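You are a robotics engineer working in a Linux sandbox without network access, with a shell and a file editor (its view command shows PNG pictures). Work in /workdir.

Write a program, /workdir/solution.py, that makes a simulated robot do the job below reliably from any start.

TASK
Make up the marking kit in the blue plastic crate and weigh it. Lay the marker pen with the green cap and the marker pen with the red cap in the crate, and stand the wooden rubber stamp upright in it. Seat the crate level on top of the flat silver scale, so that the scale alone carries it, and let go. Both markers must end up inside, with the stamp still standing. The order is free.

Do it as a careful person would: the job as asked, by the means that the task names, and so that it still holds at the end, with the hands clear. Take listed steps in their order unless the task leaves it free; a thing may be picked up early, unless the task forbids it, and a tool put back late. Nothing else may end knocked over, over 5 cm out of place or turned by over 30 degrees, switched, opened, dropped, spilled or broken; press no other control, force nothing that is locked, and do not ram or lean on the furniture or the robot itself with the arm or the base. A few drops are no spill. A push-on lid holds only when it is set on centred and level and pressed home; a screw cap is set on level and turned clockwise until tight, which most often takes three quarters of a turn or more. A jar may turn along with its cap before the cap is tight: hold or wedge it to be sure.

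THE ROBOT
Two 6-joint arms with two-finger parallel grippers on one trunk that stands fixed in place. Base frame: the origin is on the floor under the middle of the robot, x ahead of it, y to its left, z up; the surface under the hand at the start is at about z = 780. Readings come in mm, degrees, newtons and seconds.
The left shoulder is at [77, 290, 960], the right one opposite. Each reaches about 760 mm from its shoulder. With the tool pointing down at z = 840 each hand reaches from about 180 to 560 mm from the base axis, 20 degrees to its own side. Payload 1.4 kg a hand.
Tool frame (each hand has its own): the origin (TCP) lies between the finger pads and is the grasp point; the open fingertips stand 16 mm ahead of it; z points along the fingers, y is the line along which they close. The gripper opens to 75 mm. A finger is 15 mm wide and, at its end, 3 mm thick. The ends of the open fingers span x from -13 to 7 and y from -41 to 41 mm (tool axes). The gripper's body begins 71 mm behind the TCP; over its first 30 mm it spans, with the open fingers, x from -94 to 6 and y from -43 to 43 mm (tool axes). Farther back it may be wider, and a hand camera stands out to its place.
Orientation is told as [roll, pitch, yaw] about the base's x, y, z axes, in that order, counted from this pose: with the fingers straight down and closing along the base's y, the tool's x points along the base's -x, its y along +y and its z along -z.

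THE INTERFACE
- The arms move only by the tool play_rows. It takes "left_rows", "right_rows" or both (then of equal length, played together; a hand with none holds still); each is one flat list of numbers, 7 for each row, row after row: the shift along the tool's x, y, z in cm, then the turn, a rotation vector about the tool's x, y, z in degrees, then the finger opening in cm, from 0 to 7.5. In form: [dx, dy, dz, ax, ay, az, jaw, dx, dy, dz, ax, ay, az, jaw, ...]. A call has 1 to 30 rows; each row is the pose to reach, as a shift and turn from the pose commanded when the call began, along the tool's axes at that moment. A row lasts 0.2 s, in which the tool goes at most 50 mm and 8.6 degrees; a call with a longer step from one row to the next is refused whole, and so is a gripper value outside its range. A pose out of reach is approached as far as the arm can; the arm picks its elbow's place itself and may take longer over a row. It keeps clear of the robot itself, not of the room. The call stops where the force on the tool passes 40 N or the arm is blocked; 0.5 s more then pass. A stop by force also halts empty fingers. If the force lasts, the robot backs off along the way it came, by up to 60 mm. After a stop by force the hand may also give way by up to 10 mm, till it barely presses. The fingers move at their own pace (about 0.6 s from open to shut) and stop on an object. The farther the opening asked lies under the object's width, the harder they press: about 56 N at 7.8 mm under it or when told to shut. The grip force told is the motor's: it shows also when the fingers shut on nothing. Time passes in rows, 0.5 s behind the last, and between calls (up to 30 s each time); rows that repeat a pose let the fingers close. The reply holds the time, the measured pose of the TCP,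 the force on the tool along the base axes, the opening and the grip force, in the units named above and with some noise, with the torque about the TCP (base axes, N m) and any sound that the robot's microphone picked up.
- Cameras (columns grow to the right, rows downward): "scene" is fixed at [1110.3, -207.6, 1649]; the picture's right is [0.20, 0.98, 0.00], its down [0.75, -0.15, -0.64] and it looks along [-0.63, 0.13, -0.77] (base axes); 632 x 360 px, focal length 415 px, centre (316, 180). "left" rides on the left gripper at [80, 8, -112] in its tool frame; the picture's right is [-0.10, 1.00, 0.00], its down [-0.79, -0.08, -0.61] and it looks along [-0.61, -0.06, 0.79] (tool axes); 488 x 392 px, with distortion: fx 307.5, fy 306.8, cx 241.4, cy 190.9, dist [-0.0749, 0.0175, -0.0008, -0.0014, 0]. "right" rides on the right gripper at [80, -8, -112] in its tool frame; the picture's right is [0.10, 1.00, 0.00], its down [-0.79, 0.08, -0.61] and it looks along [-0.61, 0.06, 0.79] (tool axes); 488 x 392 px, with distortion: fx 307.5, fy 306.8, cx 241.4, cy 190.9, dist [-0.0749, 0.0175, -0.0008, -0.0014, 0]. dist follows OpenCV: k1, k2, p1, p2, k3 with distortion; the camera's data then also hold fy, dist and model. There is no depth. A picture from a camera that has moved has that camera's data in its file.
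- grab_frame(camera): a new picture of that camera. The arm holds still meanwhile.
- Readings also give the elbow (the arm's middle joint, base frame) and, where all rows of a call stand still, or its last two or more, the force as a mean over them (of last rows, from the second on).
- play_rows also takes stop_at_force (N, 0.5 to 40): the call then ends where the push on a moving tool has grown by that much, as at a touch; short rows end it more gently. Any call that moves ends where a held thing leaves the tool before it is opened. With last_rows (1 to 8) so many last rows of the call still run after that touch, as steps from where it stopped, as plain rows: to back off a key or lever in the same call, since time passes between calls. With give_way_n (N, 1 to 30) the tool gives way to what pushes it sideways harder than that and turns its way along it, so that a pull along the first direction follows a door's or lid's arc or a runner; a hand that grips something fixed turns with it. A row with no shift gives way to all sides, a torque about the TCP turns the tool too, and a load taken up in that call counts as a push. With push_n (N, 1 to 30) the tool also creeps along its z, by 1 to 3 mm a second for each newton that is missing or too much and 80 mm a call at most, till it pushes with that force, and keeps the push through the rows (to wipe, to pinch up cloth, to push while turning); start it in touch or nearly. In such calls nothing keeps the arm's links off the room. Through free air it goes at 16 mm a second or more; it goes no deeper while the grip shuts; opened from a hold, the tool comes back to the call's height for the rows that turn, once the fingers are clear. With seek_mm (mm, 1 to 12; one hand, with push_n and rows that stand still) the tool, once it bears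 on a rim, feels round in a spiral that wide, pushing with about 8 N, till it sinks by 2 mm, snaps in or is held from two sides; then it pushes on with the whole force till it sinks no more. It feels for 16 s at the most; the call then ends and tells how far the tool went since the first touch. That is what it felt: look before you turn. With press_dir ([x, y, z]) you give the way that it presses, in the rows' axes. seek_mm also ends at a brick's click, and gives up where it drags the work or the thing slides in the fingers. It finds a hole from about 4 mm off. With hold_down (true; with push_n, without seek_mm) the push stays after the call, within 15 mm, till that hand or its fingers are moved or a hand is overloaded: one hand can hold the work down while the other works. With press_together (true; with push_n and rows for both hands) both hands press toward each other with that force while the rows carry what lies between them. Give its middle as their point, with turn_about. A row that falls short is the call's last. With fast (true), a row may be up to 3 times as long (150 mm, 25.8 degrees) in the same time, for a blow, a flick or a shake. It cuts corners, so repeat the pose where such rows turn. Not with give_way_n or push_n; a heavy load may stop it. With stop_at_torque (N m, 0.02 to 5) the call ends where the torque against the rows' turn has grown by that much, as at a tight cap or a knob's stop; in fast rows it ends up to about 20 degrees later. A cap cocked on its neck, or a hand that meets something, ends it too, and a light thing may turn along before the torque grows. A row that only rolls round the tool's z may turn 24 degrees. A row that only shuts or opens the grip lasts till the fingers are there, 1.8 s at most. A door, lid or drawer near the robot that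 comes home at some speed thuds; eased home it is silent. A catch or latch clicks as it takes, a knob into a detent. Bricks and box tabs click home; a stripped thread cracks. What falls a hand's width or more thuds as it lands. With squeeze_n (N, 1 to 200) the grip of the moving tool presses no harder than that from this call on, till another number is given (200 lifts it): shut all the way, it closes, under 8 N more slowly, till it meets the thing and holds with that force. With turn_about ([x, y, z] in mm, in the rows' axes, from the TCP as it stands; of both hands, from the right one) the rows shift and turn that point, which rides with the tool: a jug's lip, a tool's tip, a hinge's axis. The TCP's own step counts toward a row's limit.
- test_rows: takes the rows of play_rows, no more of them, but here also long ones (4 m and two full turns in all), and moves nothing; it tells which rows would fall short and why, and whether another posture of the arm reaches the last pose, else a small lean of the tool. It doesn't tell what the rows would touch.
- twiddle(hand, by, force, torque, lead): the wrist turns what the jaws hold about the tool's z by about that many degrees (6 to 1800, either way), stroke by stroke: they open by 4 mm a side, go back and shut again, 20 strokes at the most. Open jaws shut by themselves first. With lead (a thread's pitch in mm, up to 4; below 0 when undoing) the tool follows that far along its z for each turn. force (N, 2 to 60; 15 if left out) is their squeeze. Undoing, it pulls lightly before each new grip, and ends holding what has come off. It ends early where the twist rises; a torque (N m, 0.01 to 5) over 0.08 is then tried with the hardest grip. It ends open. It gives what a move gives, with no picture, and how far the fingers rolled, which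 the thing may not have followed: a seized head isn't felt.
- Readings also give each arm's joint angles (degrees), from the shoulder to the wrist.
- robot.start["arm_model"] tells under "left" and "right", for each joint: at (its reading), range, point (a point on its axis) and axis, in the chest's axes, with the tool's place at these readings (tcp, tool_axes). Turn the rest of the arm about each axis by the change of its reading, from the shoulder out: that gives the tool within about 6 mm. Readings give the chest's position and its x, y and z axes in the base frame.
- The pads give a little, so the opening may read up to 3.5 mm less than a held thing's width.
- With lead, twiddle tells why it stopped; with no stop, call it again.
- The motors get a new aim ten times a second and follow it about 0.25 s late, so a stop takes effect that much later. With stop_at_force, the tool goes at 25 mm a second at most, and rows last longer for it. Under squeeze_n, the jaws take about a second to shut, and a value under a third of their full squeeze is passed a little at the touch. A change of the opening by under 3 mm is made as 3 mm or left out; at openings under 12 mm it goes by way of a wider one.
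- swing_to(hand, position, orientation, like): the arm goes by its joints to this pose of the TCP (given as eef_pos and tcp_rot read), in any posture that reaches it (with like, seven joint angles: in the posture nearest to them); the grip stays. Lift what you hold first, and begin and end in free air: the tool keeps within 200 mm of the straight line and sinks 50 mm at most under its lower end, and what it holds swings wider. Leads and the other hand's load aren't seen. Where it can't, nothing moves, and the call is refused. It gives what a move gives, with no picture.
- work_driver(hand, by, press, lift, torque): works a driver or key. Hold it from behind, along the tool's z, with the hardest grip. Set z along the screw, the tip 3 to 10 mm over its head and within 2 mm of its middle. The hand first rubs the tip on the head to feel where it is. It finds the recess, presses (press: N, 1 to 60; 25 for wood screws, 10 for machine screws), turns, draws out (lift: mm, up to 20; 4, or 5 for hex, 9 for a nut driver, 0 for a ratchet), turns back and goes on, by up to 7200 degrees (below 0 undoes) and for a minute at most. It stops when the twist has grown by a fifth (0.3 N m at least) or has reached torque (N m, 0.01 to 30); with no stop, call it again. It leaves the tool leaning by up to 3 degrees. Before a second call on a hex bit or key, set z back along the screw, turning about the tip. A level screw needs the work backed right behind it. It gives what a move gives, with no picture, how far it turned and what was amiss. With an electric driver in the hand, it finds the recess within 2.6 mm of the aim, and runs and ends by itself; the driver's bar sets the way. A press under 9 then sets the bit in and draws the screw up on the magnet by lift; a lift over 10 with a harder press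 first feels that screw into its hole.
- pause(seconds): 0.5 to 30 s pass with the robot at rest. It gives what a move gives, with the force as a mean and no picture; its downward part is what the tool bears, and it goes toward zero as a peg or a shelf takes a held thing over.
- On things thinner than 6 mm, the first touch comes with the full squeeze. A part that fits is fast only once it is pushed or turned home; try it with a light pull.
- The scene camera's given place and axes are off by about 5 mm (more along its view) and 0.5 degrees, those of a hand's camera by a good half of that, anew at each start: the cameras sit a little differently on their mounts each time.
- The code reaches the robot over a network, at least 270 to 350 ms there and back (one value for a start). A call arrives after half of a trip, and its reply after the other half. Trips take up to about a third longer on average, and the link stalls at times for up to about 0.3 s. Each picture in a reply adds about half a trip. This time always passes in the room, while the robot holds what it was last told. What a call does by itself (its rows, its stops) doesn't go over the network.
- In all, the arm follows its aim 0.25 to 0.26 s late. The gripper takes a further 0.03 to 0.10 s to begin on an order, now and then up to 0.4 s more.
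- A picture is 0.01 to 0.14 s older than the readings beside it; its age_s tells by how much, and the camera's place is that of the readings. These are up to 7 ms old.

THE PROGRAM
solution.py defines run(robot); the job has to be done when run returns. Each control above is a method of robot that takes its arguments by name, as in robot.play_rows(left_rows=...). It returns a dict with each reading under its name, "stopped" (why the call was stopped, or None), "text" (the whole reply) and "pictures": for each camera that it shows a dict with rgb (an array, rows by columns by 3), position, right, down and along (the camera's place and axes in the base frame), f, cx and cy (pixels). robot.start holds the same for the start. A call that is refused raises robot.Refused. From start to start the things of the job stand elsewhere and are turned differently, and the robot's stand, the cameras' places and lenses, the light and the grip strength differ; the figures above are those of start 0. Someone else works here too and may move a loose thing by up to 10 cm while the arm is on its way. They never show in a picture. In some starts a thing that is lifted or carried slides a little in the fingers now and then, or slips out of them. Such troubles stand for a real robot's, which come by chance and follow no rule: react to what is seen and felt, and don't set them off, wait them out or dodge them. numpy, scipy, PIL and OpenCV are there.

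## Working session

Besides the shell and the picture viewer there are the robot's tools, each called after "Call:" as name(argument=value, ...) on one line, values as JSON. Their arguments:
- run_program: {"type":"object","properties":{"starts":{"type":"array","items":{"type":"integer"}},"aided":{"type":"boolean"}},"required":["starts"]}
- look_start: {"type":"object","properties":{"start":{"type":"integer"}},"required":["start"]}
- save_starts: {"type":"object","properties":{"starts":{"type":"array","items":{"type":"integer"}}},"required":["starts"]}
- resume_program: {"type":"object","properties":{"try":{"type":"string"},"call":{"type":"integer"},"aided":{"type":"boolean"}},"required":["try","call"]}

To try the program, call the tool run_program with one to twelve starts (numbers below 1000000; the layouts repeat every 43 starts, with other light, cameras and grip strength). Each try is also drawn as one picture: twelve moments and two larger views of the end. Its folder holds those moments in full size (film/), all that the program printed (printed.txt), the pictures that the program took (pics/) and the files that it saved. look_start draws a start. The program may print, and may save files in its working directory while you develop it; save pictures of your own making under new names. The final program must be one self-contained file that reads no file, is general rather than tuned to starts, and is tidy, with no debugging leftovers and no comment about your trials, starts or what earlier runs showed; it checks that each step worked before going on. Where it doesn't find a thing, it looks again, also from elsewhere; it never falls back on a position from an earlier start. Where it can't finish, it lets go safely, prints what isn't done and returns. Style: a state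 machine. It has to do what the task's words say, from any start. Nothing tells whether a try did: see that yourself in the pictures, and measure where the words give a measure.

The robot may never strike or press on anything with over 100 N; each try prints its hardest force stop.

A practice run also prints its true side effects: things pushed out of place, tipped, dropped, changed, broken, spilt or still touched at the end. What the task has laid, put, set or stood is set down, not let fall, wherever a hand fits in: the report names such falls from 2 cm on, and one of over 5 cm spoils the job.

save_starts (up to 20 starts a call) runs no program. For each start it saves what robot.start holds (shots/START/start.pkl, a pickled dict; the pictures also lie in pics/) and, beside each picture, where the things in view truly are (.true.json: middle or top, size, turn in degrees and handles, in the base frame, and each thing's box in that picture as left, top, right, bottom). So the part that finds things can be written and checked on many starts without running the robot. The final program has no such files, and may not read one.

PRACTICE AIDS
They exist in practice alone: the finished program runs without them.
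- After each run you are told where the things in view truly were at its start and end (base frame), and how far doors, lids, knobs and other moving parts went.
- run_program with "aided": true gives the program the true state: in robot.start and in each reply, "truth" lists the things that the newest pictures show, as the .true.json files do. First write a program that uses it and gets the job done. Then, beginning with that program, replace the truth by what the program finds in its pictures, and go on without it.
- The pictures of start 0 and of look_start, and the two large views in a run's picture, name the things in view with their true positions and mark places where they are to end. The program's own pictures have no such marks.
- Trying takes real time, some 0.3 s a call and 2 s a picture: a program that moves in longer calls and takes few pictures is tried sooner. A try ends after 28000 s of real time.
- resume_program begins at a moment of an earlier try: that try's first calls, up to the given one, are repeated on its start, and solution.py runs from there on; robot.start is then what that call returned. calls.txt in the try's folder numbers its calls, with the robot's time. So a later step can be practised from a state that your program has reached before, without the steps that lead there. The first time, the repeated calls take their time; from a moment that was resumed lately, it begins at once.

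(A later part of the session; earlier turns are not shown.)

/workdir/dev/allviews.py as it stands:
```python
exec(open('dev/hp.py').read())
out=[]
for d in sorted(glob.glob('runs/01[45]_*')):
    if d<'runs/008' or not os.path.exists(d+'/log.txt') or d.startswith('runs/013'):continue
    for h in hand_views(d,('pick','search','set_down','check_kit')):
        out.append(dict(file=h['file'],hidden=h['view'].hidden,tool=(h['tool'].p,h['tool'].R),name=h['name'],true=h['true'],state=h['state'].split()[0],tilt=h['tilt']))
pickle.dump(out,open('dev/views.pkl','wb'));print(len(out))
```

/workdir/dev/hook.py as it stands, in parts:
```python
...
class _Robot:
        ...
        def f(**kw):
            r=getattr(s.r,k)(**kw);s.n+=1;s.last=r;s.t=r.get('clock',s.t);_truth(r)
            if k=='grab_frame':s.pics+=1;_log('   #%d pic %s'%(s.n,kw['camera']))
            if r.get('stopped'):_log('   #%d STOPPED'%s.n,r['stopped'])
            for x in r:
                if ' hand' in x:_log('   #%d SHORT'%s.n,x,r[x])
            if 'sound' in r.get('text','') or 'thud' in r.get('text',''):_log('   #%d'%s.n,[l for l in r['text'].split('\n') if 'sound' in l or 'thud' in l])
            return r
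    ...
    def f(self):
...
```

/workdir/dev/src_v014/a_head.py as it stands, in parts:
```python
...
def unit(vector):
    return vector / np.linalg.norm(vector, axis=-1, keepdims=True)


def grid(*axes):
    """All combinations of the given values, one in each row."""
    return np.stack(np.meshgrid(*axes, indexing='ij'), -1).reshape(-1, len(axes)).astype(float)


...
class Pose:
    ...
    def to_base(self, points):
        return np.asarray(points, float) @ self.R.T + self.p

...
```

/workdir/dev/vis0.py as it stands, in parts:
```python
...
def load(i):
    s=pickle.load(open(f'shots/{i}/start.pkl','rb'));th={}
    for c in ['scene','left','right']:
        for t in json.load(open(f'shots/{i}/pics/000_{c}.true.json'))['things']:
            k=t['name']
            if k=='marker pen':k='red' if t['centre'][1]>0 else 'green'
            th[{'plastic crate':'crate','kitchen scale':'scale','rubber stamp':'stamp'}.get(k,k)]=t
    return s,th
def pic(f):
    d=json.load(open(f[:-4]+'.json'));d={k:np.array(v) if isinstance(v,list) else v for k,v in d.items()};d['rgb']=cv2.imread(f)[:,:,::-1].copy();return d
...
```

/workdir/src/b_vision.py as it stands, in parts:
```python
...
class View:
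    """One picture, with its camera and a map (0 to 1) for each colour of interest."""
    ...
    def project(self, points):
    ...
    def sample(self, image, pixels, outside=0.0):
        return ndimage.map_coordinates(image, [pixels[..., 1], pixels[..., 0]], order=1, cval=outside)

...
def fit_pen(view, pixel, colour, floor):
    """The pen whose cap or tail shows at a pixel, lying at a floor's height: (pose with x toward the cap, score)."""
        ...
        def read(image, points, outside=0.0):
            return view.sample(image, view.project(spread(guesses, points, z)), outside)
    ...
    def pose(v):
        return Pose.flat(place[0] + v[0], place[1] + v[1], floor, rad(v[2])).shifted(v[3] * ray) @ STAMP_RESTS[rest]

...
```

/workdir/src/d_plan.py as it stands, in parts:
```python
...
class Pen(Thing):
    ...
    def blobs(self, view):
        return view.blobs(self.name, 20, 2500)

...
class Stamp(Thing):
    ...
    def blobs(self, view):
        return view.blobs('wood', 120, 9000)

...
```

```bash
cd /workdir; sed -i "s/runs\/01\[45\]_\*/runs\/0[12][045]_*/" dev/allviews.py; python3 dev/allviews.py; cat > dev/tw.py <<'P'
exec(open('dev/hp.py').read())
V=pickle.load(open('dev/views.pkl','rb'))
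def widths(v,pose,colour):
    out=[]
    s=np.arange(-18,18.1,.25)
    for xs,img in ((np.linspace(26,58,5),v.colour[colour]),(np.linspace(-52,8,5),None)):
        c=pose.to_base(grid(xs,[0],[0]));n=unit(np.cross(c-v.pose.p,pose.R[:,0]))
        px=v.project(c[:,None]+s[:,None]*n[:,None]);w=[]
        for row in px:
            if v.sample(v.hidden,row,1).any():continue
            if img is None:
                l=v.sample(v.light,row);lo=max(l[:12].mean(),l[-12:].mean());a=(np.exp(l)-np.exp(lo))/max(np.exp(np.percentile(l,80))-np.exp(lo),1)/.7
            else:a=v.sample(img,row)
            i=np.nonzero(a>.5)[0]
            if len(i):w.append(s[i[-1]]-s[i[0]])
        out.append(np.median(w) if w else np.nan)
    return out
rows=[];prev=None
for h in V:
    if h['name']=='stamp' or h['state']!='pick':prev=None;continue
    v=View(pic(h['file']));v.hidden=h['hidden'];floor=780 if h['true'][2]<795 else 792
    r=[fit_pen(v,px,h['name'],floor) for px in v.blobs(h['name'],20,2500)[:3]]
    if not r:prev=None;continue
    p,s=max(r,key=lambda f:f[1]);ray=unit(p.p-v.pose.p);t=ray[:2]/ray[2];w=widths(v,p,h['name'])
    cur=(h,p,t,w,v.pose.p[2]-p.p[2],np.degrees(np.arccos(-ray[2])))
    if prev and prev[0]['name']==h['name'] and 20<np.linalg.norm(prev[0]['tool'][0]-h['tool'][0])<60 and prev[0]['file'][:16]==h['file'][:16]:
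        d=t-prev[2];dz=-(p.p[:2]-prev[1].p[:2])@d/(d@d+(2/8)**2)
        e=(p.p-h['true'])[:2]@unit(-t)
        rows.append((cur[5],h['file'][5:].split('/')[0].replace('_start','s'),h['name'][0],dz,np.linalg.norm(d),e,prev[3],w,prev[4],cur[4]));prev=None
    else:prev=cur
rows.sort(key=lambda r:r[0]);pickle.dump(rows,open('dev/tw.pkl','wb'))
W=np.array([r[6]+r[7] for r in rows if r[0]<35]);print(np.nanmedian(W,0),np.nanstd(W,0),len(W))
c,b=np.nanmedian(W[:,[0,2]]),np.nanmedian(W[:,[1,3]])
for r in rows:
    if r[0]>48:print('%d %s %s tri %.0f (%.1f) e%.0f cap %.0f %.0f bar %.0f %.0f'%(*r[:6],r[8]*(1-c/r[6][0]),r[9]*(1-c/r[7][0]),r[8]*(1-b/r[6][1]),r[9]*(1-b/r[7][1])),end='; ')
P
python3 dev/tw.py 2>&1 | grep -v Warn | cut -c1-3500
```

```text
447
[19.8125 16.5    20.     16.5   ] [1.25259063 0.49728429 1.2607934  0.52309509] 30
49 015s11 r tri 4 (0.3) e6 cap 11 2 bar 4 2; 51 015s23 r tri 8 (0.3) e1 cap 8 1 bar 2 0; 52 014s8 r tri 6 (0.4) e0 cap 5 1 bar 0 -2; 53 014s1 r tri -12 (0.3) e-10 cap -6 -21 bar -9 -8; 53 014s7 g tri -23 (0.2) e-2 cap -6 -9 bar 0 0; 53 015s9 r tri 1 (0.3) e8 cap 9 4 bar 0 -3; 54 015s19 r tri 6 (0.3) e-2 cap -17 -19 bar -4 -5; 54 014s2 r tri 0 (0.4) e7 cap 11 4 bar 0 -2; 55 014s6 r tri -2 (0.3) e29 cap 23 12 bar 8 8; 56 020s19 r tri 4 (0.3) e0 cap 8 -1 bar -2 -3; 56 014s7 g tri 2 (0.5) e11 cap -10 -10 bar -2 -2; 56 020s26 r tri 18 (0.4) e25 cap 15 7 bar 4 2; 57 014s20 g tri -12 (0.6) e24 cap nan 1 bar 8 8; 57 020s2 r tri -2 (0.4) e7 cap 9 3 bar 0 -2; 58 015s19 r tri 6 (0.3) e-1 cap 3 -5 bar -4 -5; 59 015s9 r tri 58 (0.2) e14 cap 10 13 bar 2 4; 59 020s28 r tri 4 (0.2) e-18 cap -21 -15 bar -12 -11; 59 014s13 g tri -1 (0.5) e-6 cap 2 -3 bar 9 8; 61 020s28 r tri 2 (0.3) e-17 cap -19 -21 bar -12 -13; 61 020s28 r tri 4 (0.3) e-17 cap -17 -19 bar -10 -13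; 61 020s28 r tri 1 (0.3) e-18 cap -19 -20 bar -13 -12; 62 014s8 g tri 3 (0.5) e11 cap -19 -29 bar -2 -4; 62 020s25 r tri 4 (0.3) e35 cap 4 1 bar 7 5; 62 020s28 r tri -8 (0.4) e-25 cap -18 -21 bar -13 -12; 63 020s28 r tri -9 (0.4) e-25 cap -20 -22 bar -11 -14; 63 020s28 r tri -6 (0.4) e-24 cap -22 -20 bar -15 -12; 64 015s15 r tri 33 (0.4) e15 cap 1 3 bar 2 5; 64 020s28 r tri -11 (0.6) e-28 cap -18 -22 bar -13 -14; 65 020s27 r tri -2 (0.8) e-4 cap -7 -8 bar -4 -5; 65 020s28 r tri -10 (0.6) e-28 cap -18 -22 bar -13 -14; 66 020s28 r tri -12 (0.7) e-31 cap -21 -22 bar -12 -14; 67 015s15 r tri -6 (0.7) e19 cap 5 5 bar 4 4; 68 015s9 r tri 4 (0.6) e36 cap 13 8 bar 4 1; 69 015s16 r tri -48 (0.2) e6 cap 14 -10 bar 13 12; 71 014s20 g tri -0 (1.3) e-5 cap -27 -47 bar -2 -3; 72 015s7 g tri -5 (1.0) e2 cap -7 -32 bar -5 3; 74 014s5 r tri 12 (1.0) e60 cap 5 -3 bar 13 11; 76 015s16 r tri 9 (1.5) e19 cap -12 1 bar 11 10; 
```

```bash
cd /workdir; wc -l src/*; cat dev/build.sh; cat src/a_head.py src/b_vision.py
```

```text
  123 src/a_head.py
  326 src/b_vision.py
  223 src/c_motion.py
  338 src/d_plan.py
  509 src/e_job.py
 1519 total
#!/bin/bash
cd /workdir
python3 - "$1" <<'P'
import sys
parts=[open(f'src/{f}.py').read().strip('\n') for f in 'a_head b_vision c_motion d_plan e_job'.split()]
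if sys.argv[1]=='dev':parts.append(open('dev/hook.py').read().strip('\n'))
open('solution.py','w').write('\n\n\n'.join(parts)+'\n')
P
python3 -c "import solution" && wc -l solution.py
"""Make up the marking kit in the blue crate and seat the crate on the scale.

Lengths are in mm and angles in radians, in the robot's base frame, unless a name says otherwise.
"""
import copy
from dataclasses import dataclass, field

import cv2
import numpy as np
from scipy import ndimage, optimize
from scipy.spatial.transform import Rotation

TABLE = 780.0
UP = np.array([0.0, 0.0, 1.0])
CRATE_HALF = np.array([200.0, 150.0])
CRATE_HEIGHT, CRATE_FLOOR, CRATE_WALL = 170.0, 12.0, 12.0
SCALE_HALF, SCALE_HEIGHT = np.array([120.0, 105.0]), 18.0
PARCEL_HALF, PARCEL_HEIGHT = np.array([112.0, 60.0]), 64.0
LABEL_HALF = np.array([75.0, 50.0])
PEN_HALF, PEN_RADIUS = 67.5, 9.0
KNOB_HEIGHT, KNOB_RADIUS = 61.0, 17.0
rad = np.radians


# ---------------------------------------------------------------- geometry

def turn(axis, angle):
    """Rotation matrix (or a stack of them) about the axis 'x', 'y' or 'z'."""
    angle = np.asarray(angle, float)
    k = 'xyz'.index(axis)
    i, j = (k + 1) % 3, (k + 2) % 3
    matrix = np.zeros(angle.shape + (3, 3))
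    matrix[..., k, k] = 1
    matrix[..., i, i] = matrix[..., j, j] = np.cos(angle)
    matrix[..., j, i], matrix[..., i, j] = np.sin(angle), -np.sin(angle)
    return matrix


def wrap(angle, period=2 * np.pi):
    return (angle + period / 2) % period - period / 2


def unit(vector):
    return vector / np.linalg.norm(vector, axis=-1, keepdims=True)


def grid(*axes):
    """All combinations of the given values, one in each row."""
    return np.stack(np.meshgrid(*axes, indexing='ij'), -1).reshape(-1, len(axes)).astype(float)


@dataclass
class Pose:
    p: np.ndarray
    R: np.ndarray = field(default_factory=lambda: np.eye(3))

    @staticmethod
    def flat(x, y, z, yaw=0.0):
        return Pose(np.array([x, y, z], float), turn('z', yaw))

    @property
    def yaw(self):
        return float(np.arctan2(self.R[1, 0], self.R[0, 0]))

    def to_base(self, points):
        return np.asarray(points, float) @ self.R.T + self.p

    def to_local(self, points):
        return (np.asarray(points, float) - self.p) @ self.R

    def inverse(self):
        return Pose(-self.p @ self.R, self.R.T)

    def shifted(self, shift):
        return Pose(self.p + shift, self.R)

    def __matmul__(self, other):
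        return Pose(self.to_base(other.p), self.R @ other.R)

    def angle_to(self, other):
        return float(Rotation.from_matrix(self.R.T @ other.R).magnitude())

    def line_to(self, other, step, step_angle=rad(6)):
        """Poses on the straight way to another pose, this one left out."""
        spin = Rotation.from_matrix(self.R.T @ other.R).as_rotvec()
        count = int(max(np.linalg.norm(other.p - self.p) / step, np.linalg.norm(spin) / step_angle)) + 1
        return [Pose(self.p + share * (other.p - self.p), self.R @ Rotation.from_rotvec(share * spin).as_matrix())
                for share in np.arange(1, count + 1) / count]


@dataclass
class Box:
    pose: Pose
    half: np.ndarray

    @staticmethod
    def standing(foot, half, height):
        return Box(foot @ Pose(UP * height / 2), np.array([half[0], half[1], height / 2]))

    def distance(self, points):
        """Signed distance of points from the box."""
        beyond = np.abs(self.pose.to_local(points)) - self.half
        return np.linalg.norm(np.maximum(beyond, 0), axis=-1) + np.minimum(beyond.max(-1), 0)


def outline(half, corner, spacing):
    """Points round a rounded rectangle, and the outward normal at each."""
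    points, normals = [], []
    for quarter in range(4):
        along, across = (half[1], half[0]) if quarter % 2 == 0 else half
        spin = turn('z', quarter * np.pi / 2)[:2, :2]
        for offset in np.linspace(corner - along, along - corner, int(2 * (along - corner) / spacing) + 1):
            points.append(spin @ [across, offset])
            normals.append(spin @ [1.0, 0.0])
        diagonal = np.sqrt([0.5, 0.5])
        points.append(spin @ ([across - corner, along - corner] + corner * diagonal))
        normals.append(spin @ diagonal)
    return np.array(points), np.array(normals)


def at_height(points, z):
    return np.concatenate([points, np.full(points.shape[:-1] + (1,), float(z))], -1)


# ---------------------------------------------------------------- seeing

def ramp(value, low, high):
    return np.clip((value - low) / (high - low), 0, 1)


class View:
    """One picture, with its camera and a map (0 to 1) for each colour of interest."""

    def __init__(self, picture):
        axes = np.array([picture['right'], picture['down'], picture['along']], float).T
        self.pose = Pose(np.array(picture['position'], float), axes)
        self.focal = np.array([picture['f'], picture.get('fy', picture['f'])], float)
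        self.centre = np.array([picture['cx'], picture['cy']], float)
        self.dist = np.array(picture.get('dist', np.zeros(5)), float)
        rgb = cv2.GaussianBlur(np.asarray(picture['rgb'], np.float32), (0, 0), 0.6)
        level = np.log(rgb + 12)
        chroma = level - level[..., 1:2]
        greyish = (np.abs(chroma).max(-1) < 0.35) & (rgb.max(-1) < 245) & (rgb.max(-1) > 20)
        if greyish.any():
            level -= np.median(chroma[greyish], 0)
        r, g, b = np.moveaxis(level, -1, 0)
        hue = (r - g) / np.maximum(r - b, 0.05)
        self.light, self.warmth = level.min(-1), r - b
        self.colour = {
            'blue': ramp(np.minimum(b - g, 0.6 * (b - r)), 0.1, 0.3),
            'green': ramp(g - np.maximum(r, b), 0.12, 0.34),
            'red': ramp(r - g, 0.25, 0.6) * ramp(hue, 0.62, 0.8),
            'wood': ramp(r - b, 0.2, 0.5) * ramp(hue, 0.8, 0.62) * ramp(hue, 0.1, 0.25),
        }
        self.hidden = np.zeros(r.shape, np.uint8)

    def project(self, points):
        local = self.pose.to_local(points)
        depth = np.maximum(local[..., 2], 1.0)
        x, y = np.clip(local[..., 0] / depth, -2, 2), np.clip(local[..., 1] / depth, -2, 2)
        k1, k2, p1, p2, k3 = self.dist
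        r2 = x * x + y * y
        gain = 1 + r2 * (k1 + r2 * (k2 + r2 * k3))
        bent = [x * gain + 2 * p1 * x * y + p2 * (r2 + 2 * x * x), y * gain + p1 * (r2 + 2 * y * y) + 2 * p2 * x * y]
        return np.stack(bent, -1) * self.focal + self.centre

    def on_plane(self, pixel, z):
        """The point at height z that a pixel shows, and the size of that pixel there."""
        flat = ((np.asarray(pixel, float) - self.centre) / self.focal).reshape(1, 1, 2)
        ray = self.pose.R @ np.append(cv2.undistortPoints(flat, np.eye(3), self.dist).ravel(), 1)
        depth = (z - self.pose.p[2]) / min(ray[2], -1e-3)
        return self.pose.p + depth * ray, depth / self.focal[0]

    def sample(self, image, pixels, outside=0.0):
        return ndimage.map_coordinates(image, [pixels[..., 1], pixels[..., 0]], order=1, cval=outside)

    def draw(self, parts):
        """The silhouette of convex parts, each given by its corner points."""
        mask = np.zeros(self.light.shape, np.uint8)
        for part in parts:
            hull = cv2.convexHull(np.round(self.project(part) * 16).astype(np.int32))
            cv2.fillConvexPoly(mask, hull, 1, shift=4)
        return mask

    def hide(self, centres, radii):
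        """Mark what lies behind these balls as unseen."""
        depths = self.pose.to_local(centres)[:, 2]
        for pixel, radius, depth in zip(self.project(centres), radii, depths):
            if depth > 1.5 * radius:
                cv2.circle(self.hidden, tuple(int(v) for v in pixel), int(radius * self.focal[0] / depth) + 3, 1, -1)

    def blobs(self, colour, least, most):
        """The middles of a colour's patches within the work area, with an area between two bounds; the largest first."""
        mask = cv2.morphologyEx((self.colour[colour] > 0.5).astype(np.uint8), cv2.MORPH_CLOSE, np.ones((5, 5)))
        _, _, stats, middles = cv2.connectedComponentsWithStats(mask)
        found = []
        for pixels, middle in zip(stats[1:, cv2.CC_STAT_AREA], middles[1:]):
            place, size = self.on_plane(middle, TABLE + 30)
            if pixels >= 4 and least < pixels * size ** 2 < most and in_work_area(place):
                found.append((pixels * size ** 2, middle))
        return [middle for _, middle in sorted(found, key=lambda blob: -blob[0])]


def in_work_area(place):
    return 170 < place[0] < 1050 and abs(place[1]) < 640


def narrow_down(score, best, spans, rounds=5, count=5):
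    """Climb a score, which takes a stack of guesses, on ever finer grids."""
    steps = grid(*[np.linspace(-1, 1, count)] * len(best))
    spans, value = np.array(spans, float), 0.0
    for _ in range(rounds):
        guesses = best + steps * spans
        values = score(guesses)
        best, value, spans = guesses[values.argmax()], float(values.max()), spans * 0.5
    return best, value


def spread(guesses, points, z):
    """Model points set at each guess of (x, y, yaw)."""
    return points @ np.swapaxes(turn('z', guesses[:, 2]), 1, 2) + at_height(guesses[:, None, :2], z)


def simplex(cost, first, steps, effort=300):
    first = np.array(first, float)
    corners = np.vstack([first, first + np.diag(steps)])
    options = dict(initial_simplex=corners, maxfev=effort, xatol=0.2, fatol=1e-4)
    result = optimize.minimize(cost, first, method='Nelder-Mead', options=options)
    return result.x, float(result.fun)


def overlap(view, mask, drawn):
    """Shared part of a mask and a model's silhouette over their union, with unseen pixels left out."""
    seen = 1 - view.hidden
    drawn = drawn & seen
    shared = cv2.countNonZero(drawn & mask)
    return shared / max(cv2.countNonZero(drawn | (mask & seen)), 1)


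SCALE_TOP = at_height(outline(SCALE_HALF, 16, 8)[0], SCALE_HEIGHT)
CRATE_HULL = np.vstack([at_height(outline(CRATE_HALF - inset, 14, 400)[0], z) for inset, z in ((3, 2), (0, 168))])


def crate_patch(view):
    """The largest blue patch of the work area, with its slots and holes filled in."""
    mask = cv2.morphologyEx((view.colour['blue'] > 0.6).astype(np.uint8), cv2.MORPH_CLOSE, np.ones((3, 3)))
    mask = cv2.morphologyEx(ndimage.binary_fill_holes(mask).astype(np.uint8), cv2.MORPH_OPEN, np.ones((7, 7)))
    _, labels, stats, middles = cv2.connectedComponentsWithStats(mask)
    for label in np.argsort(-stats[1:, cv2.CC_STAT_AREA]) + 1:
        place, size = view.on_plane(middles[label], TABLE + CRATE_HEIGHT / 2)
        if in_work_area(place) and stats[label, cv2.CC_STAT_AREA] * size ** 2 > 20000:
            return (labels == label).astype(np.uint8), place
    return None, None


def crate_pose(stand, scale=None):
    """The middle of the underside for a stand (x, y, yaw, lean); a lean raises the right side.

    The crate is as low as the table and the scale let it be.
    """
    x, y, yaw, lean = stand
    pose = Pose(np.array([x, y, 0.0]), turn('z', yaw) @ turn('x', -lean))
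    height = TABLE + abs(np.sin(lean)) * (CRATE_HALF[1] - 5)
    if scale is not None:
        below = pose.to_local(scale.to_base(SCALE_TOP) - UP * (TABLE + SCALE_HEIGHT))
        covered = (np.abs(below[:, :2]) < CRATE_HALF - 15).all(-1)
        if covered.any():
            height = max(height, TABLE + SCALE_HEIGHT + below[covered, 2].max())
    return pose.shifted(UP * height)


def resting_lean(stand, scale):
    """The lean that the crate takes by itself."""
    return min(rad(np.arange(0, 12, 0.5)), key=lambda lean: crate_pose([*stand[:3], lean], scale).p[2])


def fit_crate(view, scale, lean, guess=None):
    """The stand (x, y, yaw, lean) of a crate with a known lean, from its silhouette, or None."""
    mask, place = crate_patch(view)
    if mask is None:
        return None

    def stand(v):
        return np.array([v[0], v[1], wrap(rad(v[2]), np.pi), lean])

    def cost(v):
        return -overlap(view, mask, view.draw([crate_pose(stand(v), scale).to_base(CRATE_HULL)]))

    firsts = sorted(([*place[:2], yaw] for yaw in range(-90, 90, 15)), key=cost)[:2]
    if guess is not None:
        firsts[1] = [*guess[:2], np.degrees(guess[2])]
    best, _ = min((simplex(cost, first, [15, 15, 4]) for first in firsts), key=lambda fit: fit[1])
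    best, value = simplex(cost, best, [5, 5, 1.5])
    return stand(best) if -value > 0.85 else None


def fit_rim(view, rim):
    """The outer edge of the crate's right rim near a pose on it (x along it, y inward): (pose, score)."""
    line = grid(np.linspace(-50, 90, 29), [0], [0])

    def score(guesses):
        trial = np.stack([np.zeros(len(guesses)), *guesses.T], -1)
        inner, outer = (view.project(rim.to_base(spread(trial, line + [0, off, 0], 0))) for off in (4, -3))
        seen = (view.sample(view.hidden, inner, 1) == 0) & (view.sample(view.hidden, outer, 1) == 0)
        step = view.sample(view.colour['blue'], inner) - view.sample(view.colour['blue'], outer)
        return (step * seen).sum(-1) / (seen.sum(-1) + 4)

    guesses = grid(np.arange(-50, 51, 3), rad(np.arange(-12, 13, 2)))
    (shift, yaw), value = narrow_down(score, guesses[score(guesses).argmax()], [3, rad(2)], 3)
    return rim @ Pose.flat(0, shift, 0, yaw), value


def fit_plate(view, half, z, middle, reach, clear_of, bright=False):
    """The flat rounded rectangle at height z, near a middle and clear of a box, whose edges show best: (pose, score)."""
    cell = 3.0
    count = int((reach + np.linalg.norm(half) + 15) / cell)
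    steps = np.arange(-count, count + 1) * cell
    places = at_height(grid(steps, steps).reshape(len(steps), -1, 2) + middle[:2], z)
    pixels = view.project(places)
    blocked = cv2.dilate(np.maximum(view.hidden, view.colour['blue'] > 0.6).astype(np.uint8), np.ones((5, 5)))
    seen = cv2.erode((view.sample(blocked, pixels, 1) == 0).astype(np.float32), np.ones((5, 5)))
    grain = view.on_plane(view.project(at_height(middle[:2], z)), z)[1]
    light = view.sample(cv2.GaussianBlur(view.light, (0, 0), max(0.3, 0.4 * cell / grain)), pixels)
    light = cv2.GaussianBlur(light, (0, 0), 0.8)
    slope_x, slope_y = np.gradient(light)
    points, normals = outline(half, 16, cell)
    size = 2 * int(np.linalg.norm(half) / cell + 2) + 1
    inside = (np.abs(steps)[:, None] <= reach) & (np.abs(steps) <= reach) & (clear_of.distance(places) > 0.7 * half[1])

    def gather(image, offsets):
        kernel = np.zeros((size, size), np.float32)
        np.add.at(kernel, tuple(np.round(offsets / cell).astype(int).T + size // 2), 1 / len(offsets))
        return cv2.filter2D(image.astype(np.float32), -1, kernel, borderType=cv2.BORDER_CONSTANT)

    def firm(slope):
        return slope / (np.abs(slope) + 0.04)

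    face = grid(np.arange(14 - half[0], half[0] - 14, 6), np.arange(14 - half[1], half[1] - 14, 6))
    roughness = firm(np.hypot(slope_x, slope_y)) * seen
    best = (None, -1.0)
    for yaw in rad(np.arange(-90, 90, 2.5)):
        spin = turn('z', yaw)[:2, :2]
        total = 0
        for axis in (0, 1):
            across, along = spin[:, axis], spin[:, 1 - axis]
            edge = firm(slope_x * across[0] + slope_y * across[1])
            clutter = np.abs(firm(slope_x * along[0] + slope_y * along[1]))
            for sign in (1, -1):
                side = points[normals[:, axis] * sign > 0.9] @ spin.T
                total = total + gather(((-sign * edge if bright else np.abs(edge)) - 0.7 * clutter) * seen, side) / 4
        score = total / (gather(seen, points @ spin.T) + 0.25) * 1.25
        if not bright:
            score = score - 0.4 * gather(roughness, face @ spin.T) / (gather(seen, face @ spin.T) + 0.01)
        row, column = np.unravel_index(np.where(inside, score, -1).argmax(), score.shape)
        if score[row, column] > best[1]:
            best = (Pose.flat(middle[0] + steps[row], middle[1] + steps[column], TABLE, yaw), float(score[row, column]))
    return best


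PEN_CAP = grid(np.linspace(22, 63, 6), [-5, 0, 5], [0])
PEN_TAIL = grid([-64], [-4, 0, 4], [0])
PEN_BARREL = grid(np.linspace(-54, 12, 7), [-4, 4], [0])
PEN_FLANKS = grid(np.linspace(-54, 12, 7), [-16, 16], [0])
PEN_AROUND = np.vstack([grid(np.linspace(22, 63, 5), [-15, 15], [0]), grid([-73, 73], [-4, 0, 4], [0]), PEN_BARREL])


def fit_pen(view, pixel, colour, floor):
    """The pen whose cap or tail shows at a pixel, lying at a floor's height: (pose with x toward the cap, score)."""
    z = floor + PEN_RADIUS
    tint = view.colour[colour]

    def score(guesses):
        def read(image, points, outside=0.0):
            return view.sample(image, view.project(spread(guesses, points, z)), outside)
        flanks = read(view.light, PEN_FLANKS, 9.0)
        contrast = ramp(read(view.light, PEN_BARREL) - flanks, 0, 0.9).mean(-1)
        return (read(tint, PEN_CAP).mean(-1) + 0.35 * read(tint, PEN_TAIL).mean(-1) + 0.65 * contrast
                - 1.2 * read(tint, PEN_AROUND).mean(-1)) / 2

    place = view.on_plane(pixel, z)[0]
    along, yaw = grid([-63, -52, -42, -32, -22, 64], rad(np.arange(0, 360, 5))).T
    guesses = np.stack([place[0] + along * np.cos(yaw), place[1] + along * np.sin(yaw), yaw], -1)
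    fits = [narrow_down(score, first, [8, 8, rad(7)]) for first in guesses[np.argsort(-score(guesses))[:3]]]
    (x, y, heading), value = max(fits, key=lambda fit: fit[1])
    return Pose.flat(x, y, z, heading), value


def ball(radius, z):
    lift, around = rad(grid(np.arange(-75, 90, 25), np.arange(0, 360, 24))).T
    return radius * np.stack([np.cos(lift) * np.cos(around), np.cos(lift) * np.sin(around), np.sin(lift)], -1) + z * UP


def ring(radius, z):
    around = rad(np.arange(0, 360, 24))
    return at_height(radius * np.stack([np.cos(around), np.sin(around)], -1), z)


STAMP_PARTS = [grid([-29.5, 29.5], [-15, 15], [2.5, 17]), np.vstack([ring(9.5, 17), ring(7.4, 32)]),
               np.vstack([ring(7.4, 32), ring(8, 41)]), np.vstack([ring(8, 41), ball(16.3, KNOB_HEIGHT - 1)])]
STAMP_RESTS = {
    'upright': Pose(np.zeros(3)),
    'on its face': Pose(np.array([-30.0, 0, 16]), turn('y', rad(90)) @ turn('z', rad(90))),
    'on its end': Pose(np.array([-30.0, 0, 31]), turn('y', rad(107))),
}


def stamp_patch(view, place, size):
    """The stamp's wood, sole, label and highlights near a place, without its dim mirror image in the bench."""
    near = view.draw([place + ball(70, 0)]) > 0
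    wood = near & (view.colour['wood'] > 0.5)
    if not wood.any():
        return wood.astype(np.uint8)
    light, warmth = view.light - np.median(view.light[wood]), view.warmth / np.median(view.warmth[wood])
    sole = near & (view.colour['wood'] + view.colour['red'] > 0.5) & (warmth < 1.3)
    warm = (warmth > 0.5) & np.where(wood, light > -0.7, sole & (light > -1.1))
    labels, _ = ndimage.label(warm)
    areas = np.bincount(labels.ravel(), (warm & wood).ravel())
    mask = (areas[labels] > 0.15 * areas.max()).astype(np.uint8)
    if mask.any():
        hull = cv2.fillConvexPoly(np.zeros_like(mask), cv2.convexHull(cv2.findNonZero(mask)), 1)
        mask |= hull & (light > 0) & (view.colour['blue'] < 0.3)
    kernel = cv2.getStructuringElement(cv2.MORPH_ELLIPSE, (2 * int(4 / size) + 1,) * 2)
    return ndimage.binary_fill_holes(cv2.morphologyEx(mask, cv2.MORPH_CLOSE, kernel)).astype(np.uint8)


def stamp_silhouette(view, pose):
    return view.draw([pose.to_base(part) for part in STAMP_PARTS])


def fit_stamp(view, pixel, floor, rest):
    """The stamp at a pixel, resting in the given way at a floor's height: (pose of the middle of its sole, score).

    Its size in the picture helps to tell its distance, which the camera's height alone tells badly at a slant.
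    """
    place, size = view.on_plane(pixel, floor + (35 if rest == 'upright' else 16))
    mask, ray = stamp_patch(view, place, size), unit(place - view.pose.p)

    def pose(v):
        return Pose.flat(place[0] + v[0], place[1] + v[1], floor, rad(v[2])).shifted(v[3] * ray) @ STAMP_RESTS[rest]

    def cost(v):
        return 0.02 * (v[3] * ray[2] / 10) ** 2 - overlap(view, mask, stamp_silhouette(view, pose(v)))

    firsts = [min(grid([-12, 0, 12], [-12, 0, 12], [yaw], [0]), key=cost) for yaw in range(0, 180 if rest == 'upright' else 360, 30)]
    fit, _ = min((simplex(cost, first, [6, 6, 15, 15], 60) for first in sorted(firsts, key=cost)[:4]), key=lambda fit: fit[1])
    fit, value = simplex(cost, fit, [3, 3, 8, 10])
    drawn = stamp_silhouette(view, pose(fit))
    in_sight = (drawn & ~view.hidden).sum() / max(drawn.sum(), 1)
    return pose(fit).shifted(-fit[3] * ray[2] * UP), -value * ramp(in_sight, 0.1, 0.6)
```

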